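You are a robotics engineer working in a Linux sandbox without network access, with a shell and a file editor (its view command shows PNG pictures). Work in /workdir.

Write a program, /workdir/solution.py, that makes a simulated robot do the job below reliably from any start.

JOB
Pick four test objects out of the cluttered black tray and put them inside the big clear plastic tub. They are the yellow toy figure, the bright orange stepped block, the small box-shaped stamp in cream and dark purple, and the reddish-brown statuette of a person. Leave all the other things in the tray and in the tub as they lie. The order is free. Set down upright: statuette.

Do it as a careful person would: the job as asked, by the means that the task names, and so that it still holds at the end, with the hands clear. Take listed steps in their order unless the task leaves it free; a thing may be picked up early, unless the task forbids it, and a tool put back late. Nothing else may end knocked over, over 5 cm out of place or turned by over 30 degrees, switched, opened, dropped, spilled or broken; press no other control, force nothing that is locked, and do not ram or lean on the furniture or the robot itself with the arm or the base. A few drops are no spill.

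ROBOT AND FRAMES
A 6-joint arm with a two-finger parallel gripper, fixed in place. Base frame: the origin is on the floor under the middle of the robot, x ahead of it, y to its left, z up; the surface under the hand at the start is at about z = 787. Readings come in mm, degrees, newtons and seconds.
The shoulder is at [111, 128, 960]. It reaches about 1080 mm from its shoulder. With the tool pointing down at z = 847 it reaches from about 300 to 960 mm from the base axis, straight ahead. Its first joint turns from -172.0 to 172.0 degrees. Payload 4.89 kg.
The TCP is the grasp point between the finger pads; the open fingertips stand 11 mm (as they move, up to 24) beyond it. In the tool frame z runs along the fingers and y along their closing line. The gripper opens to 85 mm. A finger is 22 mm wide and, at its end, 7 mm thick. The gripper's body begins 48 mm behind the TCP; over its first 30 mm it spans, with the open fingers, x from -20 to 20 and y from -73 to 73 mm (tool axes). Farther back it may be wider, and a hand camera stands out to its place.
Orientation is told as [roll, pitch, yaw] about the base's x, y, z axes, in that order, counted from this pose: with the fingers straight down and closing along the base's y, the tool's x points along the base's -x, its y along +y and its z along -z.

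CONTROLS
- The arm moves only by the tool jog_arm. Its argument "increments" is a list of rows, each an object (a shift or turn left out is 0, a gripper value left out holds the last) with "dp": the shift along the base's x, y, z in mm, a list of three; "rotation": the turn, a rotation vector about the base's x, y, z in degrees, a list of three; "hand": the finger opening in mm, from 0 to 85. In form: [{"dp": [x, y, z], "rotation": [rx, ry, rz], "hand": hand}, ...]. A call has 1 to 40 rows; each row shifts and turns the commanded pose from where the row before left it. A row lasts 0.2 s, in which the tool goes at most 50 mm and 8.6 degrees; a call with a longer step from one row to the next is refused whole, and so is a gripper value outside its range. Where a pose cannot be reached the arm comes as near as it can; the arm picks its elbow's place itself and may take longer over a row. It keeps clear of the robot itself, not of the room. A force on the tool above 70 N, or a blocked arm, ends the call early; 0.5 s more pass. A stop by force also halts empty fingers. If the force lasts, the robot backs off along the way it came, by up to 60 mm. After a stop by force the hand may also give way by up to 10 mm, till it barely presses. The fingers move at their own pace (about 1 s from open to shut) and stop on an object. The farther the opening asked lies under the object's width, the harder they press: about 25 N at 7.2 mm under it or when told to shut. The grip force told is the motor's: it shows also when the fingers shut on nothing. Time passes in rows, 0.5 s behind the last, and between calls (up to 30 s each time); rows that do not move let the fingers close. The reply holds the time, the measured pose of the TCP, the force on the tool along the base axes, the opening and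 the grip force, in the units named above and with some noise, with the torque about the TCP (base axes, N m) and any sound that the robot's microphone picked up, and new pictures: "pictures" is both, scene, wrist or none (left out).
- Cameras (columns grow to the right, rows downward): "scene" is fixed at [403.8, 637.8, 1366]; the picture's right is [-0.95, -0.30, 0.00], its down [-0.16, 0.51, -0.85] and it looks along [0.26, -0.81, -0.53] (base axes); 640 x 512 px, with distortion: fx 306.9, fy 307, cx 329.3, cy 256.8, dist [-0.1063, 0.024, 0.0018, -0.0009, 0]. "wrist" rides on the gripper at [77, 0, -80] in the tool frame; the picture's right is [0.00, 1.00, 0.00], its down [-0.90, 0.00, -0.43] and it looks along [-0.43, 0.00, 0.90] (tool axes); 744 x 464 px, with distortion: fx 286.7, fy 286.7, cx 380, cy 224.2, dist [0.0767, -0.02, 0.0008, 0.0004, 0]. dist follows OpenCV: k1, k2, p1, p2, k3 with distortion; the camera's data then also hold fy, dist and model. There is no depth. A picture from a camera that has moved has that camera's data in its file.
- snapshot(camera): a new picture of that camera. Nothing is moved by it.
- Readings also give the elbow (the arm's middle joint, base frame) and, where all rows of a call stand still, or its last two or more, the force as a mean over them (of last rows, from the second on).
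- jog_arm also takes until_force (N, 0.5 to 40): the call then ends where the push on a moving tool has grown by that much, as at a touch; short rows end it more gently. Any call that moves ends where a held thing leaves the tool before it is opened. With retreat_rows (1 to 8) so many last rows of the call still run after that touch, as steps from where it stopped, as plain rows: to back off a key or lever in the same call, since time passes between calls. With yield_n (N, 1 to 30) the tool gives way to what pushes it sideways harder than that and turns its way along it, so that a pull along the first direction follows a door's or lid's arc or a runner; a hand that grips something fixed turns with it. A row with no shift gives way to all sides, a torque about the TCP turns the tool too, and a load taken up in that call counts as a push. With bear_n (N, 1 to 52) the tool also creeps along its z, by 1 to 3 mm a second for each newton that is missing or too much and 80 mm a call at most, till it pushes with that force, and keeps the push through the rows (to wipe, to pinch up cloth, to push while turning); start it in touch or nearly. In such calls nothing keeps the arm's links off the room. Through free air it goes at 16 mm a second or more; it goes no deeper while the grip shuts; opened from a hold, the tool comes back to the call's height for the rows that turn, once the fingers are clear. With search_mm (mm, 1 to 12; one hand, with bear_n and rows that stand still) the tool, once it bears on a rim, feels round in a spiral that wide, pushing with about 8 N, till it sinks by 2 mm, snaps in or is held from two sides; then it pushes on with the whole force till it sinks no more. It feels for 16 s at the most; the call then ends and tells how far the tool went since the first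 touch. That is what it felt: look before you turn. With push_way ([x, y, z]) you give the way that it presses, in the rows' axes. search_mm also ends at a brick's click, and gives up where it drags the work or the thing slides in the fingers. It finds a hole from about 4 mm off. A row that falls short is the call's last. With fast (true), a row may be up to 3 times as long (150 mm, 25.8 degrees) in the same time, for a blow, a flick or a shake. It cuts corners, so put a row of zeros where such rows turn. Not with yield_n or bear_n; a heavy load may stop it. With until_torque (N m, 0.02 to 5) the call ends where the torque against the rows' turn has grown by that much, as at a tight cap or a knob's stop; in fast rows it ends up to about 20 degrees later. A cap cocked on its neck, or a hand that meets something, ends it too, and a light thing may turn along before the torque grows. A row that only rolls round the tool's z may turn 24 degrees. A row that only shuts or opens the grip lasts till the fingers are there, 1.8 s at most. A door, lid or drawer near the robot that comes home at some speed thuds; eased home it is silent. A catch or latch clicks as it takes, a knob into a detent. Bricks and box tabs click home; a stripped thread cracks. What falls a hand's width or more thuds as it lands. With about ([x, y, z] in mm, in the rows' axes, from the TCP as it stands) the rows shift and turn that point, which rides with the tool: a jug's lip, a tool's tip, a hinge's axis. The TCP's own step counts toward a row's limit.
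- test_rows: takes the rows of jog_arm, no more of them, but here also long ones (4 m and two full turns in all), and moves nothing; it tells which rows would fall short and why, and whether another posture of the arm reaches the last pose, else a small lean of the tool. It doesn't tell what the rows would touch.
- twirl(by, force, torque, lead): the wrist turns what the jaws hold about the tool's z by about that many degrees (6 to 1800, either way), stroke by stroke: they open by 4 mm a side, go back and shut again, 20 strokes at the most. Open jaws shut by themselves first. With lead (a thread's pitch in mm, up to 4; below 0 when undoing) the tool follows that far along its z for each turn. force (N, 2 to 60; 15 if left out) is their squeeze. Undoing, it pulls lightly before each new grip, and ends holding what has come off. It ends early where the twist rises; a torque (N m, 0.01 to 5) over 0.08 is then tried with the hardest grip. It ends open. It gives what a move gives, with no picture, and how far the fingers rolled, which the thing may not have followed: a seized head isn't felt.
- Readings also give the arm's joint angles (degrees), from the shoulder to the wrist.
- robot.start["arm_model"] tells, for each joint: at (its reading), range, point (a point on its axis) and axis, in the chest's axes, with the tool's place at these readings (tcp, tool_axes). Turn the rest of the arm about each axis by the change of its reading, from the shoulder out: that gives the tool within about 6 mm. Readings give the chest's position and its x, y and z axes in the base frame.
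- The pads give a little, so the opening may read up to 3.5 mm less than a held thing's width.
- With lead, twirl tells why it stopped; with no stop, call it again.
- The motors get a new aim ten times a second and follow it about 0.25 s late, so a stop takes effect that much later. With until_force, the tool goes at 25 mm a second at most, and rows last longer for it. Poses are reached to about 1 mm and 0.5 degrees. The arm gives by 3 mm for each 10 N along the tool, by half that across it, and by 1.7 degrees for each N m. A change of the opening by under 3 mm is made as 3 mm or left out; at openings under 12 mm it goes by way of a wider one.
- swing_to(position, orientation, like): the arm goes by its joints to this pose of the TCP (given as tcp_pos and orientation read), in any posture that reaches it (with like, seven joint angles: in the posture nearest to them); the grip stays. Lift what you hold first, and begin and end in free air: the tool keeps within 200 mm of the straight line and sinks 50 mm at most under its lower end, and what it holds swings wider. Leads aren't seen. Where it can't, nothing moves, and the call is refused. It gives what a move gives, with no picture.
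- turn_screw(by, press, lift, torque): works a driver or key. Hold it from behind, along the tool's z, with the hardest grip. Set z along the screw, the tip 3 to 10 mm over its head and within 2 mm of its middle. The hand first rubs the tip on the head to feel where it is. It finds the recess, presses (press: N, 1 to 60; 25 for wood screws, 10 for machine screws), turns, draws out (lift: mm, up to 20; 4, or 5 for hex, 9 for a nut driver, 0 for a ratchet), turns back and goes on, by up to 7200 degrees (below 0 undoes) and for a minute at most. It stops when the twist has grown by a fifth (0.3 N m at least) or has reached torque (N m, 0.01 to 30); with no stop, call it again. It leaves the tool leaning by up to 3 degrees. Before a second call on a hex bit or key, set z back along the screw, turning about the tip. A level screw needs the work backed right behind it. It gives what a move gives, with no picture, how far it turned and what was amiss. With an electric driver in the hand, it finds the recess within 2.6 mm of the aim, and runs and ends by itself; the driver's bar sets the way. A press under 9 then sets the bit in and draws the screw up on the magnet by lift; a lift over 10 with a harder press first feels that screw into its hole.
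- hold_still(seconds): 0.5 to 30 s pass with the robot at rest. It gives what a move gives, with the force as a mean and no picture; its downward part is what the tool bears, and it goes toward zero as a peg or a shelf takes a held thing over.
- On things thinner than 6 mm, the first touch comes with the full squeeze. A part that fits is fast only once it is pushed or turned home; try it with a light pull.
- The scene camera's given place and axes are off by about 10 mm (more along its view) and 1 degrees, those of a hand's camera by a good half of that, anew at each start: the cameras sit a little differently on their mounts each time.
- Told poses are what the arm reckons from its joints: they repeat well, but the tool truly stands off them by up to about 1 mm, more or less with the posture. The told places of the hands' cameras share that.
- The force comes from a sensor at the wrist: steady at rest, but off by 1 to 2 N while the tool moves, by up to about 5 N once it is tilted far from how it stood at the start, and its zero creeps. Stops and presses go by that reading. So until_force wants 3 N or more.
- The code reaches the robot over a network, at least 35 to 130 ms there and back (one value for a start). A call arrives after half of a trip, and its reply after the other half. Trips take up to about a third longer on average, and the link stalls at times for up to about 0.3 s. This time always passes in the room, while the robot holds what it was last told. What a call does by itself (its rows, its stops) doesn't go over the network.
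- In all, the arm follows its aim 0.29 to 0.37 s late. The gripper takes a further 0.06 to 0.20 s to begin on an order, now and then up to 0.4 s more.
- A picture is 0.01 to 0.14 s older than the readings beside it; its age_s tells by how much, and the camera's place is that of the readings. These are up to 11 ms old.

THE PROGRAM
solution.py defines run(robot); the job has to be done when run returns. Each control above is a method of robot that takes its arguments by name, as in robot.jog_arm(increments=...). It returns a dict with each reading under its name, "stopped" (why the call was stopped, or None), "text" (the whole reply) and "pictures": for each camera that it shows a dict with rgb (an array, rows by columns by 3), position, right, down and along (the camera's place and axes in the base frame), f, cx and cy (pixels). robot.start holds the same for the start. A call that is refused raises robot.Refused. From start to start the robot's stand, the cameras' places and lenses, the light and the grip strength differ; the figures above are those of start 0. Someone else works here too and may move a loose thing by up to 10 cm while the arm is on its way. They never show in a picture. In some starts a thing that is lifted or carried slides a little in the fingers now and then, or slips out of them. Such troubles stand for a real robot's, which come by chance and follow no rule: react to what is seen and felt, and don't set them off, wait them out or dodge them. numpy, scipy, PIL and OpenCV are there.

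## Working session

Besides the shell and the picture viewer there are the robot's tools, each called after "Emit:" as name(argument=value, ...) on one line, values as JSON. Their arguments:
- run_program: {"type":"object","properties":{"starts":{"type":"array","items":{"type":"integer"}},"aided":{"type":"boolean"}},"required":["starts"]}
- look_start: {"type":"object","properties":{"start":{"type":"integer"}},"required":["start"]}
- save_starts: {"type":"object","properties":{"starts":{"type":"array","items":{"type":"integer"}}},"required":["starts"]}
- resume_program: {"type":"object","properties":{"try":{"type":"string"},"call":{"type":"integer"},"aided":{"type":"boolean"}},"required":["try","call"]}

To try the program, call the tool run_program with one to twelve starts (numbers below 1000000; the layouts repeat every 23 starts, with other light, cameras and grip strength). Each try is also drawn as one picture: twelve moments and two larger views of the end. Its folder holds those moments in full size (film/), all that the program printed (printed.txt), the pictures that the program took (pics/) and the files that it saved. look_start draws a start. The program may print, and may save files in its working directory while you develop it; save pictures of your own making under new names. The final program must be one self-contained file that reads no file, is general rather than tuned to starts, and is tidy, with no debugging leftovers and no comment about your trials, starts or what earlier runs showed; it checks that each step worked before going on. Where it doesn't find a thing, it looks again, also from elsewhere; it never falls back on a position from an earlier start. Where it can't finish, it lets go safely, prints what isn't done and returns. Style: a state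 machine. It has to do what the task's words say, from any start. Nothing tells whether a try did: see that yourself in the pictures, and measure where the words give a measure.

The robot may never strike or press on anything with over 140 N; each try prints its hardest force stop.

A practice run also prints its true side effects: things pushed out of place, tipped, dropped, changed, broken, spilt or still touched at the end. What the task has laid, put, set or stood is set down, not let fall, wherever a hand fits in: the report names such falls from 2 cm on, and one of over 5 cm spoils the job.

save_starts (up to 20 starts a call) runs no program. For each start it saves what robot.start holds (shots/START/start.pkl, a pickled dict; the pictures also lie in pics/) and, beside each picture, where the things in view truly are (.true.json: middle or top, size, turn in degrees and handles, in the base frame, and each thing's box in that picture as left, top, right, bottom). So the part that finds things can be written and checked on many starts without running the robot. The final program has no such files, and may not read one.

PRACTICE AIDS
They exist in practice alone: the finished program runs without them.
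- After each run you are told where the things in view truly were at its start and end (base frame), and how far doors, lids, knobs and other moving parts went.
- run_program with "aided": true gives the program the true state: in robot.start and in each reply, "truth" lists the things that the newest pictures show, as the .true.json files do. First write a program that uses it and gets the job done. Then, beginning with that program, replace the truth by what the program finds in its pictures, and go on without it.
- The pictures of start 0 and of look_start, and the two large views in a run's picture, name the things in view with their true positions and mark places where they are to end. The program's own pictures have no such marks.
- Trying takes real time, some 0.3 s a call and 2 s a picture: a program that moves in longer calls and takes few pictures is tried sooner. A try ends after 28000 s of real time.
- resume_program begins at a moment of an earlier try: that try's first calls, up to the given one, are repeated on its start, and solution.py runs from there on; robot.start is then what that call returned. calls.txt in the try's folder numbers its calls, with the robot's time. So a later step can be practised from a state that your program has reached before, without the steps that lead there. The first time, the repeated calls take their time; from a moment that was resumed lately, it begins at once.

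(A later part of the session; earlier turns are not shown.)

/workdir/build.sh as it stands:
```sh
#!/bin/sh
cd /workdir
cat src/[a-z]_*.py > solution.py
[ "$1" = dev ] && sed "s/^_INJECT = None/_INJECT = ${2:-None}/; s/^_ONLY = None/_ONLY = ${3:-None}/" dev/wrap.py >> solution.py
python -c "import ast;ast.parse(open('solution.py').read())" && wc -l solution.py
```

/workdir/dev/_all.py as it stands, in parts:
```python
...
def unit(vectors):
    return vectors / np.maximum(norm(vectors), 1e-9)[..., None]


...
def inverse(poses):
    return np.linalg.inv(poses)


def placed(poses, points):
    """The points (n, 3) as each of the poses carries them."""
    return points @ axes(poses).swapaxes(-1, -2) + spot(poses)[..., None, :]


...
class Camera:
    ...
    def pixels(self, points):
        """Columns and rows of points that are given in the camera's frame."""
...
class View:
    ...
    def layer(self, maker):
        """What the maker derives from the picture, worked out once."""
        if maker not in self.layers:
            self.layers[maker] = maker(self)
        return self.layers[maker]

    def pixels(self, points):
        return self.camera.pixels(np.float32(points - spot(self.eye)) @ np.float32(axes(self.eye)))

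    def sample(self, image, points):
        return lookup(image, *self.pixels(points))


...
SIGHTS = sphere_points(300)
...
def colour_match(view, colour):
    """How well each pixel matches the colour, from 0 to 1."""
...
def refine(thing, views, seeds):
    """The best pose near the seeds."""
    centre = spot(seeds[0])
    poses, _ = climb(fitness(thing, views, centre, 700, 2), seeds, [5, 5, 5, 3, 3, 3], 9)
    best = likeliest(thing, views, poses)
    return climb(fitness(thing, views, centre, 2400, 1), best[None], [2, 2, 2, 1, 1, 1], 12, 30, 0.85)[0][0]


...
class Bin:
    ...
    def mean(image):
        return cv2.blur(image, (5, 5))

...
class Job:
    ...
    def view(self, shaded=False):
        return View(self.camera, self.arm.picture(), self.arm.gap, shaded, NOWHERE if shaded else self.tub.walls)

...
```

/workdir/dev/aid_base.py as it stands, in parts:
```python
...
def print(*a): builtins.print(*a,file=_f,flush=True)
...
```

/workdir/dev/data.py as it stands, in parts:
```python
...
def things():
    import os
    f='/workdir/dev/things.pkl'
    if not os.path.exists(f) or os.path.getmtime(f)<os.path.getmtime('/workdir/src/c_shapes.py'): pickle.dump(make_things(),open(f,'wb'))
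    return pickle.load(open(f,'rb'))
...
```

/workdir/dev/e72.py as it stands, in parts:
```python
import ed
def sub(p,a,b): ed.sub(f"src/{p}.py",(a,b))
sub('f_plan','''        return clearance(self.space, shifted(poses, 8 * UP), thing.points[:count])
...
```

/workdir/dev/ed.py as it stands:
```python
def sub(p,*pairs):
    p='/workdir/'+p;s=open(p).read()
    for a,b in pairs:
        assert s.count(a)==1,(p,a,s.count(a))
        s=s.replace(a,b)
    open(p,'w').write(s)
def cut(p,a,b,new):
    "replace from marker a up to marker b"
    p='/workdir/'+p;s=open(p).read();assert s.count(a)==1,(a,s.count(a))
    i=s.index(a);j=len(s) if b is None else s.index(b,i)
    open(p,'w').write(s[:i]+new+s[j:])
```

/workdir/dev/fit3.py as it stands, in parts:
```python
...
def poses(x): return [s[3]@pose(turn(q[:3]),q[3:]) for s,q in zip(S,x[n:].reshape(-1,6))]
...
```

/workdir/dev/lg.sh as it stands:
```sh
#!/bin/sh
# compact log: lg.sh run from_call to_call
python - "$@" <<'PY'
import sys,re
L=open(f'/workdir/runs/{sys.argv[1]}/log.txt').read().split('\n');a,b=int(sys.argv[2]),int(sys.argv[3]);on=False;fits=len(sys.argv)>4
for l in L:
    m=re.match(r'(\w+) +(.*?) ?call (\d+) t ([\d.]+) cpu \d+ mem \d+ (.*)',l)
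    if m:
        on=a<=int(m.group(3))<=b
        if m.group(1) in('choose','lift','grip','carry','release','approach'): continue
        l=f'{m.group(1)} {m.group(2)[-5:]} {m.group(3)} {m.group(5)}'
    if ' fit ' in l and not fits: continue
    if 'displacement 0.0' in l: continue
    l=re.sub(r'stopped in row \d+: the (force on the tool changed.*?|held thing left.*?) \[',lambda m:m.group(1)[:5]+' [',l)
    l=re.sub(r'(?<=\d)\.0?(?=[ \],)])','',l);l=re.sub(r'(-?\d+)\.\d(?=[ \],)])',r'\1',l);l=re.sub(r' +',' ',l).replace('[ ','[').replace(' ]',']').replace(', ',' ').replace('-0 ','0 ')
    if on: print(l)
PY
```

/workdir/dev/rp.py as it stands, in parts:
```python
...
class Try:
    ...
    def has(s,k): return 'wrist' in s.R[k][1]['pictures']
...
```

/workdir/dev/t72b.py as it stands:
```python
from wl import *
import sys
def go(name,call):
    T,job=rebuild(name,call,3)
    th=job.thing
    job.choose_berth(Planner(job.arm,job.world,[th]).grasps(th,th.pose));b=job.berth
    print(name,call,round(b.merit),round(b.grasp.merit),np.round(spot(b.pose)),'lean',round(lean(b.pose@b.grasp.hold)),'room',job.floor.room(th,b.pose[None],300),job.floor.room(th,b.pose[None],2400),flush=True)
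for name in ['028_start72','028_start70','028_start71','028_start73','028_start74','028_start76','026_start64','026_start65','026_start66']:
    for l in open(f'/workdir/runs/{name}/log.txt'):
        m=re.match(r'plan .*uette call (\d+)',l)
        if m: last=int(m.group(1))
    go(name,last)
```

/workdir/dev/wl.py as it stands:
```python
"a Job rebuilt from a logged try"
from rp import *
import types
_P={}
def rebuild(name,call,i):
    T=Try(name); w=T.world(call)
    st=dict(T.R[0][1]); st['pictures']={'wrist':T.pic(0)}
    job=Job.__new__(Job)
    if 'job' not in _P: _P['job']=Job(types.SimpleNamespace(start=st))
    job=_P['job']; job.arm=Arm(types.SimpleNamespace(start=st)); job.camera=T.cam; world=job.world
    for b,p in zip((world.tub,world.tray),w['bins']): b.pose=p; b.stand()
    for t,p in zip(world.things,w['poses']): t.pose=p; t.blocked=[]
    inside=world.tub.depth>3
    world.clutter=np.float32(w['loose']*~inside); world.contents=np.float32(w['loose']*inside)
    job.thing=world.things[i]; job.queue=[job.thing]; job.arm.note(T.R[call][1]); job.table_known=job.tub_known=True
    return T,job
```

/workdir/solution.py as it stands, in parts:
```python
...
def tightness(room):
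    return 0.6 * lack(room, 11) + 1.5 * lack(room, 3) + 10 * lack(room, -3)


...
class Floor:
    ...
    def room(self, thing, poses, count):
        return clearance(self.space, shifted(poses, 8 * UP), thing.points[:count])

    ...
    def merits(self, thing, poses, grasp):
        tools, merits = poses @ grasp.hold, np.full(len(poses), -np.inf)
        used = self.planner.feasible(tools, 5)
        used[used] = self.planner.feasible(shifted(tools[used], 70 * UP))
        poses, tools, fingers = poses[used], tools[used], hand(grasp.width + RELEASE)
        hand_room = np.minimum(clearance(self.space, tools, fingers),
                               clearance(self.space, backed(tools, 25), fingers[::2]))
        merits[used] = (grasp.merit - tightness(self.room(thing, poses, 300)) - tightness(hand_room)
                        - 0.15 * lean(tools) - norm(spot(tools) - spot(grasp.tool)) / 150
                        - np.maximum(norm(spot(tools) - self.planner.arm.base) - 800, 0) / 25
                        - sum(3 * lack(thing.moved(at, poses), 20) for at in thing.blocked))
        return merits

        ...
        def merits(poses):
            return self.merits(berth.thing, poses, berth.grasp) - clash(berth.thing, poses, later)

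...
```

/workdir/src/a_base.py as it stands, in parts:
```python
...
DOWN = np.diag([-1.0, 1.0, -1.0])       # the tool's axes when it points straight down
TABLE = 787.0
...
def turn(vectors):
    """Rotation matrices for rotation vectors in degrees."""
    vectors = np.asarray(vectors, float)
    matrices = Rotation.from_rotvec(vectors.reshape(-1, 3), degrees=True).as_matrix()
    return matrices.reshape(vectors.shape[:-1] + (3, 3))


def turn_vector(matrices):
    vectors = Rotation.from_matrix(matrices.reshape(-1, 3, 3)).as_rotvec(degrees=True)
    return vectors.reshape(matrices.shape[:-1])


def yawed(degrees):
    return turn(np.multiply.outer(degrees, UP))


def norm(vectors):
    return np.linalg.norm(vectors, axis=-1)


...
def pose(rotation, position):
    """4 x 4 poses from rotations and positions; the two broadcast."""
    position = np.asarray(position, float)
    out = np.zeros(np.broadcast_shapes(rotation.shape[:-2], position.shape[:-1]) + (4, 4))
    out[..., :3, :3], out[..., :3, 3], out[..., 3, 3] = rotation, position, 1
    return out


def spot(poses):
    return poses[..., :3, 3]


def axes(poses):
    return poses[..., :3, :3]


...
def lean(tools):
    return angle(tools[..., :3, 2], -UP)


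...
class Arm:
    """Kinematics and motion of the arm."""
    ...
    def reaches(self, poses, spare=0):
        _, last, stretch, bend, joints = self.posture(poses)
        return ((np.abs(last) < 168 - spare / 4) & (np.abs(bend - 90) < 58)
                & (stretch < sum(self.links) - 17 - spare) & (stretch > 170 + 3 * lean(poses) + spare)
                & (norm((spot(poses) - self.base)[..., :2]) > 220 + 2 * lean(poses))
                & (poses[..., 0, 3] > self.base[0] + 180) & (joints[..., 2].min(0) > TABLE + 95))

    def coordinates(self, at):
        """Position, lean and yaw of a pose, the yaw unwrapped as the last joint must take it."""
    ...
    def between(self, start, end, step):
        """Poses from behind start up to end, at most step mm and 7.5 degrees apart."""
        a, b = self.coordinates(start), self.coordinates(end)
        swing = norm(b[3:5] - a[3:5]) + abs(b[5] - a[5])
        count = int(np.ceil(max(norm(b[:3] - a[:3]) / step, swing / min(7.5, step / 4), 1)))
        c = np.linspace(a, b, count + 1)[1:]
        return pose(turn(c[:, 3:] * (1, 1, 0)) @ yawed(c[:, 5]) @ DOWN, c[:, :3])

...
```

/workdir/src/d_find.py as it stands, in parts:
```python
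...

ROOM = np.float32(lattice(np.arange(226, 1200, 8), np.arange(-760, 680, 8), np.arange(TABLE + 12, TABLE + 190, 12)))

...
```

```bash
cd /workdir/dev; cat > e72b.py <<'E'
import ed
def sub(p,a,b): ed.sub(f"src/{p}.py",(a,b))
sub('f_plan','''        merits[used] = (grasp.merit - tightness(self.room(thing, poses, 300)) - tightness(hand_room)
                        - 0.15 * lean(tools) - norm(spot(tools) - spot(grasp.tool)) / 150
''','''        merits[used] = (grasp.merit - (1 + thing.upright) * tightness(self.room(thing, poses, 300))
                        - tightness(hand_room) - 0.15 * lean(tools) - norm(spot(tools) - spot(grasp.tool)) / 150
''')
E
python e72b.py; python t72b.py; cd ..; cat > dev/probe.py <<'E'

def run(robot):
    arm = Arm(robot); rng = np.random.default_rng(1); n = bad = 0
    print(robot.test_rows(increments=[{'dp': [-20, 0, 0]}])['text'][:300])
    while n < 260:
        p = [rng.uniform(230, 400), rng.uniform(-350, 400), rng.uniform(810, 1150)]
        l = rng.uniform(0, 1) ** 2 * 60; a = rng.uniform(0, 360)
        tool = pose(turn(l * yawed(a)[:, 0]) @ yawed(rng.uniform(0, 360)) @ DOWN, p)
        if not arm.reaches(tool, -15): continue
        path = [arm.at] + list(arm.between(arm.at, tool, 45))
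        if not arm.reaches(np.array(path[1:]), -15).all() or len(path) > 41: continue
        n += 1
        rows = [{'dp': (spot(b) - spot(a)).tolist(), 'rotation': turn_vector(axes(b) @ axes(a).T).tolist()} for a, b in zip(path, path[1:])]
        t = robot.test_rows(increments=rows)['text']
        if 'short' in t and 'body' in t or 'itself' in t:
            bad += 1
            if bad < 25: print(np.round(arm.coordinates(tool)), bool(arm.reaches(tool)), len(rows), t[:130].replace('\n', ' '))
    print(n, bad)
E
cat src/a_base.py dev/probe.py > solution.py
```

```text
028_start72 252 9 32 [ 706. -333.  834.] lean 15 room [1.] [-1.]
028_start70 109 23 32 [ 758. -489.  834.] lean 15 room [11.] [9.]
028_start71 146 21 32 [ 652. -339.  834.] lean 15 room [7.] [4.]
028_start73 206 19 32 [ 656. -232.  834.] lean 15 room [9.] [8.]
028_start74 221 30 32 [ 656. -357.  834.] lean 0 room [10.] [7.]
028_start76 138 19 32 [ 657. -232.  834.] lean 15 room [9.] [8.]
026_start64 326 -9 6 [ 933. -438.  834.] lean 30 room [25.] [23.]
026_start65 102 23 32 [ 654. -347.  834.] lean 0 room [7.] [5.]
026_start66 202 16 26 [ 880. -410.  834.] lean 15 room [11.] [9.]
```

Emit:
run_program(starts=[75])

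```text
start 75: the program ran to its end; ended at 14 s after 261 calls; force stops 0; side effects: none; picture: runs/029_start75/film.png
truly, at the start (base frame, mm): toy figure middle [768.0, 135.0, 824.0], turned -93.0 degrees; printed step block middle [747.0, 55.0, 840.0], turned -94.0 degrees; self-inking stamp middle [741.0, 4.0, 821.0], turned 89.0 degrees; printed statuette middle [933.0, 294.0, 846.0], turned -90.0 degrees; stamp grip middle [756.0, 3.0, 820.0], slid to -0.0 (shut 0.0, open 11.0)
truly, at the end (base frame, mm): toy figure middle [768.0, 135.0, 824.0], turned -93.0 degrees; printed step block middle [747.0, 55.0, 840.0], turned -94.0 degrees; self-inking stamp middle [741.0, 4.0, 821.0], turned 89.0 degrees; printed statuette middle [933.0, 294.0, 846.0], turned -90.0 degrees; stamp grip middle [756.0, 3.0, 820.0], slid to -0.0 (shut 0.0, open 11.0)
truly, parts that move: stamp grip slides from 0 (shut) to 11 (open) mm: -0 at the start, -0 to -0 on the way, -0 at the end
every row is in reach
[ 261.  296. 1119.   19.  -25.   94.] True 17 would fall short: row 16, 17 (row 16: the arm would meet the robot's body; short by 4.0 mm and 1.0 degrees; no clear posture reach
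[ 313.  322. 1080.    6.  -37.  110.] True 20 would fall short: row 17, 18, 19, 20 (row 17: the arm would meet the robot's body; short by 11.0 mm and 4.0 degrees; no clear post
260 2
```

```bash
cd /workdir; python - <<'E'
import sys; sys.path.insert(0,'dev')
import ed
ed.sub('src/a_base.py',('''                & (poses[..., 0, 3] > self.base[0] + 180) & (joints[..., 2].min(0) > TABLE + 95))''','''                & (poses[..., 0, 3] > self.base[0] + 180 + 2.5 * lean(poses)) & (joints[..., 2].min(0) > TABLE + 95))'''))
E
./build.sh dev None "[2,3]"
```

```text
2046 solution.py
```

Emit:
resume_program(try="028_start75", call=133, aided=true)

```text
start 75: the program ran to its end; ended at 1159 s after 132 calls; force stops 0; side effects: none; picture: runs/030_start75/film.png
truly, at the start (base frame, mm): toy figure middle [768.0, 135.0, 824.0], turned -93.0 degrees; printed step block middle [747.0, 55.0, 840.0], turned -94.0 degrees; self-inking stamp middle [741.0, 4.0, 821.0], turned 89.0 degrees; printed statuette middle [933.0, 294.0, 846.0], turned -90.0 degrees; stamp grip middle [756.0, 3.0, 820.0], slid to -0.0 (shut 0.0, open 11.0)
truly, at the end (base frame, mm): toy figure middle [718.0, -430.0, 811.0], turned 136.0 degrees; printed step block middle [712.0, -305.0, 828.0], turned -143.0 degrees; self-inking stamp middle [834.0, -433.0, 820.0], turned 141.0 degrees; printed statuette middle [891.0, -419.0, 834.0], turned -76.0 degrees; round tape measure middle [818.0, 91.0, 815.0], turned -90.0 degrees; pipe connector middle [867.0, -20.0, 828.0], turned -90.0 degrees; wall hook pack middle [870.0, 49.0, 821.0], turned -119.0 degrees
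truly, parts that move: stamp grip slides from 0 (shut) to 11 (open) mm: -0 at the start, -0 to -0 on the way, -0 at the end; cooling fan turns from 0 (shut) to 360 (open) degrees: 0 at the start, 0 to 0 on the way, 0 at the end; pump switch turns from -25 (shut) to 25 (open) degrees: -25 at the start, -25 to -25 on the way, -25 at the end
Not done: the orange stepped block does not lie properly in the tub.
Not done: the yellow toy figure does not lie properly in the tub.
surv insp insp sear insp insp insp insp sear insp insp insp insp sear insp drag insp insp set_ veri insp set_ veri revi fini
```

```bash
cd /workdir; dev/lg.sh 030_start75 0 400 fits | cut -c1-150 | head -110
```

```text
survey 0 [681 -132 1058 0 0 -47] gap 0.0
 bins [939 -321 787 0 0 0] [897 140 787 0 0 -0] cam [5 -1 -1 0 0 -0]
 rough ped block False ([712 -305 828] -143 0)
 rough oy figure False ([718 -430 811] 136 0)
 rough ple stamp [1077 52 864 -14 120 -120] ([703 -97 817] -33 90)
 rough statuette [933 294 848 0 1 -0] ([933 294 846] -90 0)
inspect stamp 13 [849 -189 998 1 5 -10] gap 85.2
 fit ple stamp score -0.17 purity -0.64 [986 6 818 -64 -74 -64] False
 fit ple stamp score -0.10 purity -0.48 [1049 159 818 6 -89 6] False
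 fit ple stamp score -0.51 purity -0.87 [1092 50 841 29 -113 117] False
 located False ple stamp [1077 52 864 -14 120 -120] true ([703 -97 817] -33 90)
inspect stamp 18 [1042 40 979 2 -30 -170] gap 85.2
search stamp 18 [1042 40 979 2 -30 -170] gap 85.2
inspect stamp 25 [720 -380 1080 0 0 60] gap 85.2
 fit ple stamp score -0.22 purity -0.58 [1043 -3 821 -90 -62 -87] False
 fit ple stamp score -0.20 purity -0.58 [1093 120 826 66 -97 70] False
 located False ple stamp False true ([703 -97 817] -33 90)
inspect stamp 29 [1011 20 966 1 -20 -170] gap 85.2
 fit ple stamp score -0.25 purity -0.67 [1046 6 818 70 -70 68] False
 fit ple stamp score -0.17 purity -0.61 [1054 132 822 -114 1 -129] False
 located False ple stamp False true ([703 -97 817] -33 90)
inspect stamp 33 [989 -68 975 -2 -15 130] gap 85.2
 fit ple stamp score -0.26 purity -0.65 [1033 -11 819 -111 -34 -106] False
 fit ple stamp score -0.22 purity -0.62 [1094 114 828 -48 -82 -84] False
 located False ple stamp False true ([703 -97 817] -33 90)
inspect stamp 37 [999 89 966 2 -20 -160] gap 85.2
search stamp 37 [999 89 966 2 -20 -160] gap 85.2
inspect stamp 43 [610 -443 1080 0 0 95] gap 85.2
 fit ple stamp score 0.03 purity 0.12 [948 700 1009 169 -3 -49] False
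 located False ple stamp False true ([703 -97 817] -33 90)
inspect stamp 47 [784 590 1074 16 -19 -130] gap 85.2
 located False ple stamp False true ([703 -97 817] -33 90)
inspect stamp 52 [772 622 1055 17 -19 -130] gap 85.2
 located False ple stamp False true ([703 -97 817] -33 90)
inspect stamp 56 [831 583 1031 18 -24 -130] gap 85.2
search stamp 56 [831 583 1031 18 -24 -130] gap 85.2
inspect stamp 62 [540 0 1080 -14 5 70] gap 85.2
 fit ple stamp score 0.14 purity 0.19 [703 -98 818 87 5 4] True
 fit ple stamp score 0.14 purity 0.20 [703 -98 817 88 5 4] True
 located True ple stamp [703 -97 817 89 6 6] true ([703 -97 817] -33 90)
plan stamp 66 [738 -145 991 0 0 100] gap 85.2
drag stamp 66 [738 -145 991 0 0 100] gap 85.2
 stop 69 force [711 -73 869] [-1 1 1] gap 0.0
 drag -> inspect 26s
inspect stamp 71 [621 -74 898 -35 0 0] gap 0.0
 fit ple stamp score 0.30 purity 0.44 [614 -96 819 89 7 5] True
 fit ple stamp score 0.30 purity 0.44 [614 -96 820 89 7 6] True
 fit ple stamp score -0.40 purity -0.55 [710 -100 815 89 -4 -4] False
 located True ple stamp [614 -96 817 89 6 6] true ([615 -97 817] 8 90)
inspect stamp 76 [687 -116 967 0 0 -180] gap 85.2
 fit ple stamp score 0.37 purity 0.51 [614 -97 818 89 6 5] True
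 fit ple stamp score 0.37 purity 0.51 [614 -97 819 89 6 5] True
 fit ple stamp score 0.37 purity 0.51 [614 -97 819 89 6 5] True
 located True ple stamp [614 -97 817 89 5 5] true ([615 -97 817] 8 90)
plan stamp 80 [641 -157 967 0 0 80] gap 85.2
 grasp 28 [604 -99 827 2 -15 8] hold [-10 9 0 -15 119 -119] w 36 o 56 berth 20 [829 -427 830 -14 -5 -72] room [11] [12]
 sidestep [-26 15 0]
aim stamp 86 [578 -84 997 2 -15 7] gap 35.5
 grasp 28 [578 -84 997 2 -15 7] hold [-11 10 1 -20 115 -115] w 36 o 56 berth 19 [828 -424 830 -19 -8 -69] room [11] [11]
 held [587 -81 985 89 10 2] true ([588 -83 985] 3 93)
aim stamp 87 [829 -424 921 -19 -8 -69] gap 35.2
 grasp 28 [829 -424 921 -19 -8 -69] hold [-11 14 0 -22 114 -114] w 36 o 56 berth 19 [830 -424 835 -22 -9 -69] room [11] [12]
 held [832 -433 905 79 -50 -54] true ([833 -433 904] -66 91)
set_down stamp 87 [829 -424 921 -19 -8 -69] gap 35.2
 stop 90 force [830 -424 838] [-1 0 1] gap 35.2
 plays [11 5 20 32]
 left 0.60 taken -0.01 ([834 -433 820] 139 90)
verify stamp 94 [824 -407 879 -22 -9 -69] gap 46.1
 fit ple stamp score 0.25 purity 0.35 [833 -434 821 77 -53 -53] True
 fit ple stamp score 0.25 purity 0.35 [833 -434 821 77 -53 -53] True
 located True ple stamp [833 -434 820 78 -53 -53] true ([834 -433 820] 139 90)
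inspect uette 99 [781 -548 971 -6 -8 -210] gap 85.2
 fit statuette score 0.67 purity 0.86 [932 294 850 0 0 -0] True
 fit statuette score 0.67 purity 0.86 [932 294 850 0 0 -0] True
 fit statuette score 0.68 purity 0.86 [932 294 850 0 1 0] True
 located True statuette [932 294 846 0 0 0] true ([933 294 846] -90 0)
plan uette 104 [945 265 966 4 -14 -150] gap 85.2
 grasp 29 [951 295 874 0 -30 0] hold [19 0 27 0 150 0] w 29 o 49 berth 14 [912 -414 861 7 -29 14] room [9] [16]
aim uette 110 [952 296 980 0 -30 0] gap 29.9
 grasp 29 [952 296 980 0 -30 0] hold [15 0 29 0 147 0] w 29 o 49 berth 14 [909 -415 863 8 -31 14] room [9] [17]
 held [934 296 951 0 2 -0] true ([933 296 951] -90 0)
aim uette 111 [908 -414 1006 8 -32 14] gap 29.9
 grasp 29 [908 -414 1006 8 -32 14] hold [15 0 29 0 147 0] w 29 o 49 berth 14 [909 -415 863 8 -31 14] room [9] [17]
 held [893 -416 976 0 0 13] true ([892 -418 976] -76 3)
set_down uette 111 [908 -414 1006 8 -32 14] gap 29.9
 stop 114 force [909 -414 864] [-1 0 0] gap 29.9
 plays [11 5 20 32]
 left -0.18 taken -0.80 ([891 -419 834] -76 0)
verify uette 118 [887 -421 902 8 -31 14] gap 41.1
 fit statuette score 0.54 purity 0.70 [890 -418 837 0 -1 14] True
 fit statuette score 0.55 purity 0.70 [890 -418 836 0 -1 14] True
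 located True statuette [890 -418 833 0 0 13] true ([891 -419 834] -76 0)
review uette 123 [846 -478 972 -8 -12 120] gap 85.2
 fit ple stamp score 0.20 purity 0.31 [833 -434 823 79 -54 -51] True
 fit ple stamp score 0.20 purity 0.31 [833 -434 822 79 -54 -51] True
 located True ple stamp [833 -434 820 78 -53 -53] true ([834 -433 820] 141 90)
 fit statuette score 0.33 purity 0.51 [894 -417 840 -6 -1 -165] True
 fit statuette score 0.34 purity 0.53 [889 -418 837 0 -3 12] True
 located True statuette [892 -418 833 0 0 -165] true ([891 -419 834] -76 0)
finish 130 [848 -189 999 1 5 -10] gap 85.2
```

```bash
cd /workdir; sed -i 's/np.arange(-760, 680, 8)/np.arange(-720, 560, 8)/' src/d_find.py; grep -n "^ROOM" src/d_find.py; sed -n 17,37p dev/wrap.py; ./build.sh dev "(0.3,0.3,0.35,0.3)"
```

```text
282:ROOM = np.float32(lattice(np.arange(226, 1200, 8), np.arange(-720, 560, 8), np.arange(TABLE + 12, TABLE + 190, 12)))
class _Robot:
    def __init__(s, r):
        s.r, s.start, s.Refused = r, r.start, r.Refused
        if 'wrist' not in s.start['pictures']: s.start = dict(r.start, **r.jog_arm(increments=STILL * 2, pictures='wrist'))
        s.keep(s.start, None)
    def keep(s, reply, k):
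        for t in reply.get('truth', []):
            if 'size' in t: _S['truth'][t['name']] = t
        r = dict(reply); r['pictures'] = {c: {a: b for a, b in p.items() if a != 'rgb'} for c, p in reply['pictures'].items()}
        _S['replies'].append((k, r))
        if reply.get('stopped'): _log('     stop', len(_S['replies']) - 1, reply['stopped'][:70], reply['tcp_pos'], reply['contact_force'], 'gap', reply['finger_gap'])
        if 'thud' in reply.get('text', ''): _log('     THUD')
    def jog_arm(s, **k):
        job, rows = _S['job'], k['increments']
        if _INJECT and job and job.holding and _S['state'] == 'carry' and len(rows) > 8 and 'until_force' not in k:
            n = _S['drops'][job.thing.name] = _S['drops'].get(job.thing.name, 0) + 1
            if _RNG.random() < (_INJECT[job.world.things.index(job.thing)] if n == 1 else 0.1):
                i = _RNG.integers(max(len(rows) - 8, 0) if len(_INJECT) > 4 else 0, len(rows) - 3); rows = [dict(r) for r in rows[:i + 3]]; rows[i]['hand'] = min(85, job.arm.gap + 14)
                s.keep(s.r.jog_arm(increments=rows), k); r = dict(s.r.jog_arm(increments=[{'hand': 0}] + STILL * 2))
                r['stopped'] = 'PRACTICE DROP'; _S['events'].append('DROP'); s.keep(r, k); return r
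        r = s.r.jog_arm(**k); s.keep(r, k); return r
2046 solution.py
```

Emit:
run_program(starts=[77,78,79,80,81,82,83], aided=true)

```text
start 77: the program ran to its end; ended at 484 s after 115 calls; force stops 0; side effects: none; picture: runs/031_start77/film.png
truly, at the start (base frame, mm): toy figure middle [718.0, 135.0, 824.0], turned -93.0 degrees; printed step block middle [697.0, 55.0, 840.0], turned -94.0 degrees; self-inking stamp middle [691.0, 4.0, 821.0], turned 89.0 degrees; printed statuette middle [883.0, 294.0, 846.0], turned -90.0 degrees; stamp grip middle [706.0, 3.0, 820.0], slid to -0.0 (shut 0.0, open 11.0)
truly, at the end (base frame, mm): toy figure middle [939.0, -436.0, 811.0], turned -112.0 degrees; printed step block middle [662.0, -353.0, 830.0], turned 78.0 degrees; self-inking stamp middle [687.0, -425.0, 808.0], turned 9.0 degrees; printed statuette middle [763.0, -432.0, 834.0], turned -76.0 degrees; round tape measure middle [768.0, 91.0, 815.0], turned -90.0 degrees; pipe connector middle [817.0, -20.0, 828.0], turned -90.0 degrees; wall hook pack middle [820.0, 49.0, 821.0], turned -119.0 degrees; picking tray middle [850.0, 141.0, 831.0], turned -90.0 degrees; dish brush middle [831.0, 202.0, 841.0], turned -71.0 degrees; magnet pack middle [803.0, 204.0, 809.0], turned -70.0 degrees
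truly, parts that move: stamp grip slides from 0 (shut) to 11 (open) mm: -0 at the start, -0 to -0 on the way, -0 at the end
surv insp set_ veri insp set_ veri insp set_ veri insp set_ veri revi fini

start 78: the program ran to its end; ended at 575 s after 135 calls; force stops 0; side effects: none; picture: runs/031_start78/film.png
truly, at the start (base frame, mm): toy figure middle [768.0, 136.0, 824.0], turned -93.0 degrees; printed step block middle [747.0, 55.0, 840.0], turned -94.0 degrees; self-inking stamp middle [741.0, 4.0, 821.0], turned 89.0 degrees; printed statuette middle [933.0, 294.0, 846.0], turned -90.0 degrees
truly, at the end (base frame, mm): toy figure middle [714.0, -421.0, 812.0], turned 137.0 degrees; printed step block middle [711.0, -283.0, 828.0], turned -136.0 degrees; self-inking stamp middle [825.0, -435.0, 808.0], turned -14.0 degrees; printed statuette middle [900.0, -423.0, 834.0], turned -91.0 degrees; round tape measure middle [823.0, 88.0, 815.0], turned -93.0 degrees; pipe connector middle [867.0, -20.0, 828.0], turned -90.0 degrees; wall hook pack middle [870.0, 49.0, 821.0], turned -119.0 degrees
truly, parts that move: stamp grip slides from 0 (shut) to 11 (open) mm: -0 at the start, -0 to -0 on the way, -0 at the end
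surv insp set_ veri insp DROP reco insp set_ veri insp set_ veri insp set_ veri revi fini

start 79: the program ran to its end; ended at 599 s after 144 calls; force stops 0; side effects: none; picture: runs/031_start79/film.png
truly, at the start (base frame, mm): toy figure middle [718.0, 85.0, 824.0], turned -93.0 degrees; printed step block middle [697.0, 5.0, 840.0], turned -94.0 degrees; self-inking stamp middle [691.0, -46.0, 821.0], turned 89.0 degrees; printed statuette middle [883.0, 244.0, 846.0], turned -90.0 degrees; stamp grip middle [706.0, -47.0, 820.0], slid to -0.0 (shut 0.0, open 11.0); round tape measure middle [768.0, 41.0, 815.0], turned -90.0 degrees; pipe connector middle [817.0, -70.0, 828.0], turned -90.0 degrees; wall hook pack middle [820.0, -1.0, 821.0], turned -119.0 degrees
truly, at the end (base frame, mm): toy figure middle [903.0, -482.0, 811.0], turned -96.0 degrees; printed step block middle [674.0, -473.0, 807.0], turned -160.0 degrees; self-inking stamp middle [749.0, -485.0, 808.0], turned 11.0 degrees; printed statuette middle [657.0, -395.0, 834.0], turned -179.0 degrees; round tape measure middle [768.0, 41.0, 815.0], turned -90.0 degrees; wall hook pack middle [820.0, -1.0, 821.0], turned -119.0 degrees; pipe connector middle [817.0, -70.0, 828.0], turned -90.0 degrees; dish brush middle [831.0, 152.0, 841.0], turned -71.0 degrees; magnet pack middle [803.0, 154.0, 809.0], turned -70.0 degrees; picking tray middle [850.0, 91.0, 831.0], turned -90.0 degrees
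truly, parts that move: stamp grip slides from 0 (shut) to 11 (open) mm: -0 at the start, -0 to -0 on the way, -0 at the end
surv insp DROP reco insp set_ veri insp set_ veri insp set_ veri insp set_ veri revi fini

start 80: the program ran to its end; ended at 485 s after 117 calls; force stops 0; side effects: none; picture: runs/031_start80/film.png
truly, at the start (base frame, mm): toy figure middle [718.0, 136.0, 824.0], turned -93.0 degrees; printed step block middle [697.0, 55.0, 840.0], turned -94.0 degrees; self-inking stamp middle [691.0, 4.0, 821.0], turned 89.0 degrees; printed statuette middle [883.0, 294.0, 846.0], turned -90.0 degrees
truly, at the end (base frame, mm): toy figure middle [850.0, -442.0, 811.0], turned -132.0 degrees; printed step block middle [661.0, -357.0, 828.0], turned 68.0 degrees; self-inking stamp middle [688.0, -433.0, 808.0], turned -6.0 degrees; printed statuette middle [655.0, -189.0, 834.0], turned -172.0 degrees; round tape measure middle [768.0, 91.0, 815.0], turned -90.0 degrees; pipe connector middle [817.0, -20.0, 828.0], turned -90.0 degrees; wall hook pack middle [820.0, 49.0, 821.0], turned -119.0 degrees; picking tray middle [850.0, 141.0, 831.0], turned -90.0 degrees; dish brush middle [831.0, 202.0, 841.0], turned -71.0 degrees; magnet pack middle [803.0, 204.0, 809.0], turned -70.0 degrees
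truly, parts that move: stamp grip slides from 0 (shut) to 11 (open) mm: -0 at the start, -0 to -0 on the way, -0 at the end
surv insp set_ veri insp set_ veri insp set_ veri insp set_ veri revi fini

start 81: the program ran to its end; ended at 529 s after 132 calls; force stops 0; side effects: none; picture: runs/031_start81/film.png
truly, at the start (base frame, mm): toy figure middle [718.0, 85.0, 824.0], turned -93.0 degrees; printed step block middle [697.0, 5.0, 840.0], turned -94.0 degrees; self-inking stamp middle [691.0, -46.0, 821.0], turned 89.0 degrees; printed statuette middle [883.0, 244.0, 846.0], turned -90.0 degrees; stamp grip middle [706.0, -47.0, 820.0], slid to -0.0 (shut 0.0, open 11.0); round tape measure middle [768.0, 41.0, 815.0], turned -90.0 degrees
truly, at the end (base frame, mm): toy figure middle [676.0, -481.0, 811.0], turned 128.0 degrees; printed step block middle [672.0, -236.0, 828.0], turned 107.0 degrees; self-inking stamp middle [654.0, -378.0, 809.0], turned 75.0 degrees; printed statuette middle [794.0, -478.0, 834.0], turned 79.0 degrees; round tape measure middle [768.0, 41.0, 815.0], turned -90.0 degrees; wall hook pack middle [820.0, -1.0, 821.0], turned -119.0 degrees; pipe connector middle [817.0, -70.0, 828.0], turned -90.0 degrees; dish brush middle [831.0, 152.0, 841.0], turned -71.0 degrees; magnet pack middle [803.0, 154.0, 809.0], turned -70.0 degrees; picking tray middle [850.0, 91.0, 831.0], turned -90.0 degrees
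truly, parts that move: stamp grip slides from 0 (shut) to 11 (open) mm: -0 at the start, -0 to -0 on the way, -0 at the end
surv insp set_ veri insp set_ veri insp reco insp set_ veri insp set_ veri revi fini

start 82: the program ran to its end; ended at 1466 s after 346 calls; force stops 0; side effects: none; picture: runs/031_start82/film.png
truly, at the start (base frame, mm): toy figure middle [718.0, 135.0, 824.0], turned -93.0 degrees; printed step block middle [697.0, 55.0, 840.0], turned -94.0 degrees; self-inking stamp middle [691.0, 4.0, 821.0], turned 89.0 degrees; printed statuette middle [883.0, 294.0, 846.0], turned -90.0 degrees
truly, at the end (base frame, mm): toy figure middle [921.0, -436.0, 811.0], turned -97.0 degrees; printed step block middle [999.0, -356.0, 807.0], turned -25.0 degrees; self-inking stamp middle [651.0, -395.0, 823.0], turned -114.0 degrees; printed statuette middle [765.0, -443.0, 834.0], turned 15.0 degrees; round tape measure middle [768.0, 91.0, 815.0], turned -90.0 degrees; pipe connector middle [817.0, -20.0, 828.0], turned -90.0 degrees; wall hook pack middle [820.0, 49.0, 821.0], turned -119.0 degrees; picking tray middle [850.0, 141.0, 831.0], turned -90.0 degrees; dish brush middle [831.0, 202.0, 841.0], turned -71.0 degrees; magnet pack middle [803.0, 204.0, 809.0], turned -70.0 degrees
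truly, parts that move: stamp grip slides from 0 (shut) to 11 (open) mm: -0 at the start, -0 to -0 on the way, -0 at the end
Not done: the cream and purple stamp does not lie properly in the tub.
surv insp DROP reco insp set_ veri insp set_ veri insp insp DROP reco insp drag insp drag put_o insp drag insp drag insp drag insp drag insp drag insp drag let_ insp insp sear insp insp insp insp sear insp insp insp insp sear insp insp insp insp sear insp insp insp insp sear insp insp give insp set_ veri revi fini

start 83: the program ran to its end; ended at 1079 s after 238 calls; force stops 0; side effects: none; picture: runs/031_start83/film.png
truly, at the start (base frame, mm): toy figure middle [718.0, 135.0, 824.0], turned -93.0 degrees; printed step block middle [697.0, 55.0, 840.0], turned -94.0 degrees; self-inking stamp middle [691.0, 4.0, 821.0], turned 89.0 degrees; printed statuette middle [883.0, 294.0, 846.0], turned -90.0 degrees
truly, at the end (base frame, mm): toy figure middle [863.0, -441.0, 811.0], turned -125.0 degrees; printed step block middle [659.0, -372.0, 828.0], turned 84.0 degrees; self-inking stamp middle [652.0, -302.0, 808.0], turned 16.0 degrees; printed statuette middle [665.0, -437.0, 834.0], turned -75.0 degrees; round tape measure middle [768.0, 91.0, 815.0], turned -90.0 degrees; pipe connector middle [817.0, -20.0, 828.0], turned -90.0 degrees; wall hook pack middle [820.0, 49.0, 821.0], turned -119.0 degrees; picking tray middle [850.0, 141.0, 831.0], turned -90.0 degrees; dish brush middle [831.0, 202.0, 841.0], turned -71.0 degrees; magnet pack middle [803.0, 204.0, 809.0], turned -70.0 degrees
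truly, parts that move: stamp grip slides from 0 (shut) to 11 (open) mm: -0 at the start, -0 to -0 on the way, -0 at the end
Not done: the cream and purple stamp lies in the tub, but could not be set down anew.
surv insp set_ veri insp set_ veri insp DROP reco insp drag put_o insp drag put_o insp DROP reco insp insp DROP reco insp set_ insp set_ veri insp drag put_o insp drag put_o insp drag put_o give revi fini
```

```bash
cd /workdir; dev/lg.sh 031_start82 85 215 | grep -v "located True \(oy\|ped\)" | cut -c1-140 | head -75
```

```text
inspect stamp 88 [850 -490 974 -9 -12 120] gap 84.5
 located True ple stamp [691 2 821 0 0 -0] true ([691 4 821] 89 92)
plan stamp 92 [691 -17 966 0 0 -160] gap 84.5
 grasp -2 [699 3 848 0 0 -0] hold [7 0 26 0 180 0] w 60 o 70 berth -6 [657 -410 835 0 0 -177] room [7] [13]
 stop 95 force [698 2 852] [0 0 1] gap 70.4
 displacement inf purity -0.26 ([696 55 821] 66 92)
inspect stamp 96 [699 3 902 0 0 -0] gap 70.4
 located True ple stamp [697 54 821 0 0 -24] true ([696 55 821] 66 92)
plan stamp 101 [751 -52 966 0 0 100] gap 85.1
 grasp 32 [704 51 826 0 0 -24] hold [7 0 4 0 180 0] w 60 o 80 berth 21 [670 -430 813 0 0 -140] room [6] [3]
aim stamp 107 [704 51 929 0 0 -25] gap 60.0
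 grasp 32 [704 51 929 0 0 -25] hold [7 0 4 0 -179 -0] w 60 o 80 berth 21 [670 -430 813 0 0 -141] room [6] [3]
 held [697 54 924 0 0 -24] true ([696 55 925] 66 92)
 stop 109 PRACTICE DROP [604 -184 978] [0 0 0] gap 0.0
aim stamp 110 [604 -184 999 0 0 -82] gap 0.0
 grasp 32 [704 51 929 0 0 -25] hold [7 0 4 0 -179 -0] w 60 o 80 berth 21 [670 -430 813 0 0 -141] room [6] [3]
 held [603 -176 1014 0 0 -82] true ([647 -184 808] 11 92)
recover stamp 111 [605 -184 1019 0 0 -82] gap 0.0
 located True ple stamp [647 -185 808 0 0 -79] true ([647 -184 808] 11 92)
inspect stamp 116 [634 -259 1052 0 0 70] gap 85.1
 located True ple stamp [647 -185 808 0 0 -79] true ([647 -184 808] 11 92)
plan stamp 120 [631 -213 966 0 0 -180] gap 85.1
drag stamp 127 [794 -189 1001 1 5 -10] gap 85.1
 stop 130 force [672 -161 852] [0 0 -1] gap 0.0
 drag -> inspect 6s
inspect stamp 132 [707 -161 865 18 0 -60] gap 0.0
 located True ple stamp [647 -185 808 0 0 -79] true ([647 -184 808] 10 92)
plan stamp 137 [666 -264 967 0 0 80] gap 84.8
drag stamp 137 [666 -264 967 0 0 80] gap 84.8
 drag -> put_off 2s
put_off stamp 137 [666 -264 967 0 0 80] gap 84.8
inspect stamp 137 [666 -264 967 0 0 80] gap 84.8
 located True ple stamp [647 -185 808 0 0 -79] true ([647 -184 808] 10 92)
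plan stamp 141 [654 -219 966 0 0 -130] gap 84.8
drag stamp 148 [793 -188 1002 1 5 -10] gap 84.8
 stop 151 force [672 -161 852] [0 0 -1] gap 0.0
 drag -> inspect 6s
inspect stamp 153 [708 -162 866 18 0 -59] gap 0.0
 located True ple stamp [647 -185 808 0 0 -79] true ([647 -184 808] 10 92)
plan stamp 158 [639 -268 967 0 0 50] gap 85.1
drag stamp 158 [639 -268 967 0 0 50] gap 85.1
 stop 161 force [673 -162 851] [0 0 -1] gap 0.0
 drag -> inspect 6s
inspect stamp 163 [708 -162 865 18 0 -60] gap 0.0
 located True ple stamp [647 -185 808 0 0 -77] true ([647 -184 808] 11 92)
plan stamp 168 [666 -263 967 0 0 80] gap 85.1
drag stamp 168 [666 -263 967 0 0 80] gap 85.1
 stop 171 force [671 -161 852] [0 0 -1] gap 0.0
 drag -> inspect 6s
inspect stamp 173 [706 -162 865 18 0 -60] gap 0.0
 located True ple stamp [647 -185 808 0 0 -79] true ([647 -184 808] 10 92)
plan stamp 178 [699 -248 966 0 0 100] gap 84.8
drag stamp 178 [699 -248 966 0 0 100] gap 84.8
 stop 181 force [672 -161 851] [0 0 -1] gap 0.0
 drag -> inspect 6s
inspect stamp 183 [707 -161 865 18 0 -60] gap 0.0
 located True ple stamp [646 -187 808 0 0 -79] true ([646 -186 808] 10 92)
plan stamp 188 [639 -268 967 0 0 50] gap 85.1
drag stamp 188 [639 -268 967 0 0 50] gap 85.1
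 stop 191 force [643 -194 850] [0 0 0] gap 0.0
 drag -> inspect 4s
inspect stamp 193 [663 -194 877 0 18 -30] gap 0.0
 located True ple stamp [665 -187 808 0 0 -78] true ([665 -186 808] 11 92)
plan stamp 198 [666 -266 967 0 0 80] gap 85.1
 grasp -48 [671 -215 828 59 12 -79] hold [28 0 19 0 -120 -0] w 60 o 70 berth -54 [662 -403 851 2 30 -183] room [11] [11]
drag stamp 202 [386 -432 987 0 0 70] gap 85.1
 drag -> approach 0s
aim stamp 209 [671 -216 993 59 12 -79] gap 60.0
 grasp -48 [671 -216 993 59 12 -79] hold [27 0 21 0 -123 0] w 60 o 70 berth -55 [671 -403 851 13 31 -204] room [11] [11]
 held [665 -187 973 2 3 -78] true ([665 -186 972] 11 92)
aim stamp 211 [670 -404 960 13 30 -204] gap 60.0
let_go stamp 211 [670 -404 960 13 30 -204] gap 60.0
 stop 212 force [670 -404 852] [-1 -1 -0] gap 60.0
 plays [11 5 20 25]
 left -0.46 taken -0.67 ([651 -395 823] -114 0)
```

```bash
cd /workdir; dev/lg.sh 031_start83 65 100 | grep -v "located True \(oy\|ped\)" | cut -c1-140 | head -30; echo ...; dev/lg.sh 031_start83 200 240 | grep -v "located True \(oy\|ped\)" | cut -c1-140 | head -12
```

```text
plan stamp 67 [682 -27 966 0 0 -160] gap 85.2
 grasp -2 [698 5 848 0 0 -0] hold [7 0 26 0 180 0] w 60 o 70 berth -5 [688 -436 835 0 0 -97] room [9] [11]
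aim stamp 73 [698 5 968 0 0 -0] gap 60.0
 grasp -2 [698 5 968 0 0 -0] hold [6 -1 27 1 179 1] w 60 o 70 berth -6 [691 -436 836 -1 -1 -103] room [9] [11]
 held [691 6 939 0 0 0] true ([691 5 941] 90 92)
 THUD
 stop 75 PRACTICE DROP [612 -214 1001] [0 0 -0] gap 0.0
aim stamp 76 [612 -214 1022 -1 -1 -52] gap 0.0
 grasp -2 [698 5 968 0 0 -0] hold [6 -1 27 1 179 1] w 60 o 70 berth -6 [691 -436 836 -1 -1 -103] room [9] [11]
 held [608 -208 1013 -1 0 -50] true ([652 -302 808] 16 92)
recover stamp 77 [612 -214 1041 0 -1 -52] gap 0.0
 located True ple stamp [651 -299 808 0 0 106] true ([652 -302 808] 16 92)
inspect stamp 82 [640 -274 1047 0 0 70] gap 85.2
 located True ple stamp [651 -299 808 0 0 106] true ([652 -302 808] 16 92)
plan stamp 86 [691 -337 967 0 0 100] gap 85.2
drag stamp 93 [805 -180 994 1 5 -10] gap 85.2
 drag -> put_off 4s
put_off stamp 93 [805 -180 994 1 5 -10] gap 85.2
inspect stamp 93 [805 -180 994 1 5 -10] gap 85.2
 located True ple stamp [651 -299 808 0 0 106] true ([652 -302 808] 16 92)
plan stamp 97 [642 -354 967 0 0 50] gap 85.2
...
inspect stamp 204 [669 -496 967 0 0 80] gap 85.2
 located True ple stamp [651 -300 808 0 0 106] true ([652 -302 808] 16 92)
 located True statuette [664 -436 833 0 0 13] true ([665 -437 834] -75 0)
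plan stamp 208 [632 -322 967 0 0 -160] gap 85.2
drag stamp 208 [632 -322 967 0 0 -160] gap 85.2
 drag -> put_off 6s
put_off stamp 208 [632 -322 967 0 0 -160] gap 85.2
inspect stamp 208 [632 -322 967 0 0 -160] gap 85.2
 located True ple stamp [651 -299 808 0 0 106] true ([652 -302 808] 16 92)
 located True statuette [665 -436 833 0 0 15] true ([665 -437 834] -75 0)
plan stamp 212 [692 -337 966 0 0 100] gap 85.2
drag stamp 219 [805 -180 995 1 5 -10] gap 85.2
```

```bash
cd /workdir/dev; ./lg.sh 031_start82 211 232 fits | cut -c1-120 | tail -n +6 | head -14; cat > t82.py <<'E'
from wl import *
T,job=rebuild('031_start82',211,2)
th=job.thing
def crop2(k,c,r=80):
    v=T.view(k);x,y=v.pixels(np.array([c],float));x,y=int(x[0]),int(y[0])
    m=np.uint8(np.dstack([colour_match(v,'purple'),colour_match(v,'cream'),0*colour_match(v,'cream')])*255)
    return np.vstack([cv2.resize(np.pad(im,((r,r),(r,r),(0,0)))[y:y+2*r,x:x+2*r],(230,230),interpolation=cv2.INTER_CUBIC) for im in (np.uint8(255*(v.rgb/255)**.7),m)])
ks=[k for k in range(217,224) if T.has(k)][:4];print(ks)
a=[crop2(k,spot(T.tool(k)),150) for k in (209,211)]+[crop2(k,(651,-395,823)) for k in ks]
cv2.imwrite('o.png',np.hstack(a)[...,::-1])
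E
rm -f o.png; python t82.py
```

```text
inspect stamp 215 [693 -414 890 13 30 -204] gap 70.7
 fit ple stamp score -0.06 purity -0.25 [690 -316 829 -99 17 -80] False
 fit ple stamp score -0.12 purity -0.60 [755 -427 826 -58 -52 -102] False
 located False ple stamp False true ([651 -395 823] -114 0)
inspect stamp 222 [698 -449 979 0 0 100] gap 85.1
search stamp 222 [698 -449 979 0 0 100] gap 85.1
inspect stamp 228 [719 -380 1079 0 0 60] gap 85.1
 fit ple stamp score -0.16 purity -0.43 [692 -318 819 -120 -21 -115] False
 fit ple stamp score -0.18 purity -0.47 [682 -296 820 -120 -16 -111] False
 located False ple stamp False true ([651 -395 823] -114 0)
inspect stamp 232 [708 -399 998 0 0 70] gap 85.1
 fit ple stamp score -0.15 purity -0.39 [693 -322 818 66 -71 66] False
 fit ple stamp score -0.14 purity -0.36 [676 -283 819 -63 -69 -70] False
 located False ple stamp False true ([651 -395 823] -114 0)
[217, 219, 221, 222]
```

View /workdir/dev/o.png

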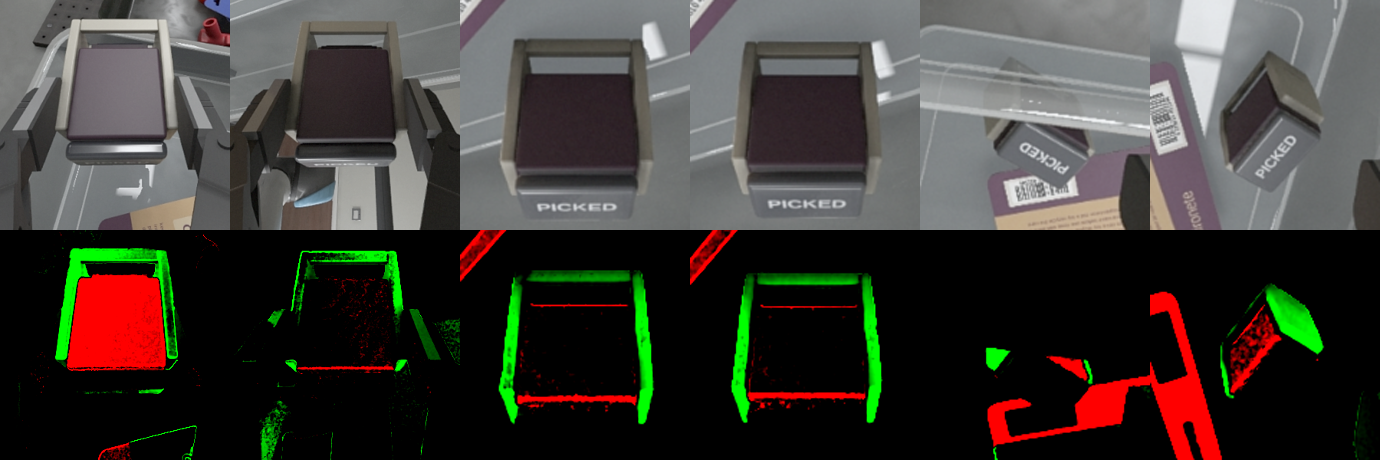

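```bash
cd /workdir/dev; cat > t82b.py <<'E'
from wl import *
T=Try('031_start82')
for k in range(209,223):
    r=T.R[k][1]; print(k,np.round(r['tcp_pos']),np.round(r['orientation']),np.round(r['joint angles'])[[0,6]],r['stopped'] and r['stopped'][:40], [l[40:150] for l in r['text'].split('\n') if 'short' in l][:1])
def stats(v,th,at,name):
    out=[]
    for lab in (0,1):
      for side in (0,1):
        P=placed(at,th.points);N=th.normals@axes(at).T;d=unit(spot(v.eye)-P)
        vis=th.visible[np.argmax(SIGHTS@unit(placed(inverse(at),spot(v.eye)[None])[0]))]
        m=(th.labels==lab)&vis&((N*d).sum(1)>.3)&((N[:,2]<.4)==side)
        if m.sum()<40: continue
        h=[np.percentile(v.sample(c,P[m]),[25,50,75]) for c in v.layer(hsv)]
        out.append(f"{th.colours[lab]}{'-side' if side else '-top'} h{h[0].round(0)} s{h[1].round(2)} v{h[2][1]:.0f} m{v.sample(colour_match(v,th.colours[lab]),P[m]).mean():.2f}")
    print(name,' | '.join(out))
th=things()[2]
at=pose(yawed(-114)@turn([0,-90,0]),[651,-395,823])
V=[T.view(k) for k in (217,221,222)]
seeds=np.array([pose(yawed(a)@turn([0,-90,0]),[651,-395,823]) for a in (-114,-24)])
at=refine(th,V,seeds);print(vec(at))
for k in (217,222,229,230,231,232):
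    if T.has(k): stats(T.view(k),th,at,k)
E
python t82b.py
```

```text
209 [ 671. -216.  993.] [ -0.  60. -79.] [-43.  20.] None []
210 [ 669. -386.  974.] [-12. -32. 172.] [-41. 152.] None []
211 [ 670. -404.  960.] [  0. -33. 156.] [-41. 166.] None []
212 [ 670. -404.  852.] [  0. -33. 156.] [-41. 166.] stopped in row 24: the force on the tool []
213 [ 670. -404.  852.] [  0. -33. 156.] [-41. 166.] None []
214 [ 678. -408.  865.] [  0. -34. 156.] [-41. 166.] None []
215 [ 693. -414.  890.] [  0. -33. 156.] [-40. 166.] None []
216 [ 692. -414.  915.] [  0. -33. 156.] [-40. 166.] None ['rm can: row 1 (row 1: joint 3 at its end (1 is at the shoulder); short by 9.0 mm and 0.0 degrees)']
217 [ 692. -414.  914.] [  0. -33. 156.] [-40. 166.] None []
218 [ 691. -413.  923.] [  0. -33. 156.] [-40. 166.] None ['rm can: row 1 (row 1: joint 3 at its end (1 is at the shoulder); short by 10.0 mm and 0.0 degrees)']
219 [ 691. -413.  924.] [  0. -33. 156.] [-40. 166.] None []
220 [ 626. -414.  968.] [-11.   8. -78.] [-46.  32.] None []
221 [ 591. -445.  981.] [-0.  0. 10.] [-51. -61.] None []
222 [ 698. -449.  979.] [  0.   0. 100.] [ -45. -145.] None []
[ -17.62  -88.98  -19.37  650.77 -395.31  825.57]
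217 cream-side h[36. 40. 43.] s[0.15 0.17 0.18] v52 m0.52 | purple-side h[-28. -26. -23.] s[0.33 0.35 0.36] v22 m0.03
222 cream-side h[32. 38. 41.] s[0.13 0.15 0.16] v61 m0.58 | purple-side h[-26. -23. -20.] s[0.2  0.23 0.25] v27 m0.34
229 cream-top h[24. 36. 43.] s[0.08 0.09 0.11] v73 m0.41
230 cream-side h[33. 34. 36.] s[0.11 0.12 0.14] v83 m0.91
231 cream-top h[ 34.  43. 213.] s[0.02 0.04 0.08] v115 m0.43 | cream-side h[103. 214. 220.] s[0.02 0.03 0.04] v128 m0.23 | purple-side h[-41. -37. 210.] s[0.04 0.23 0.27] v29 m0.57
232 cream-top h[  4.  37. 118.] s[0.04 0.08 0.11] v77 m0.23
```

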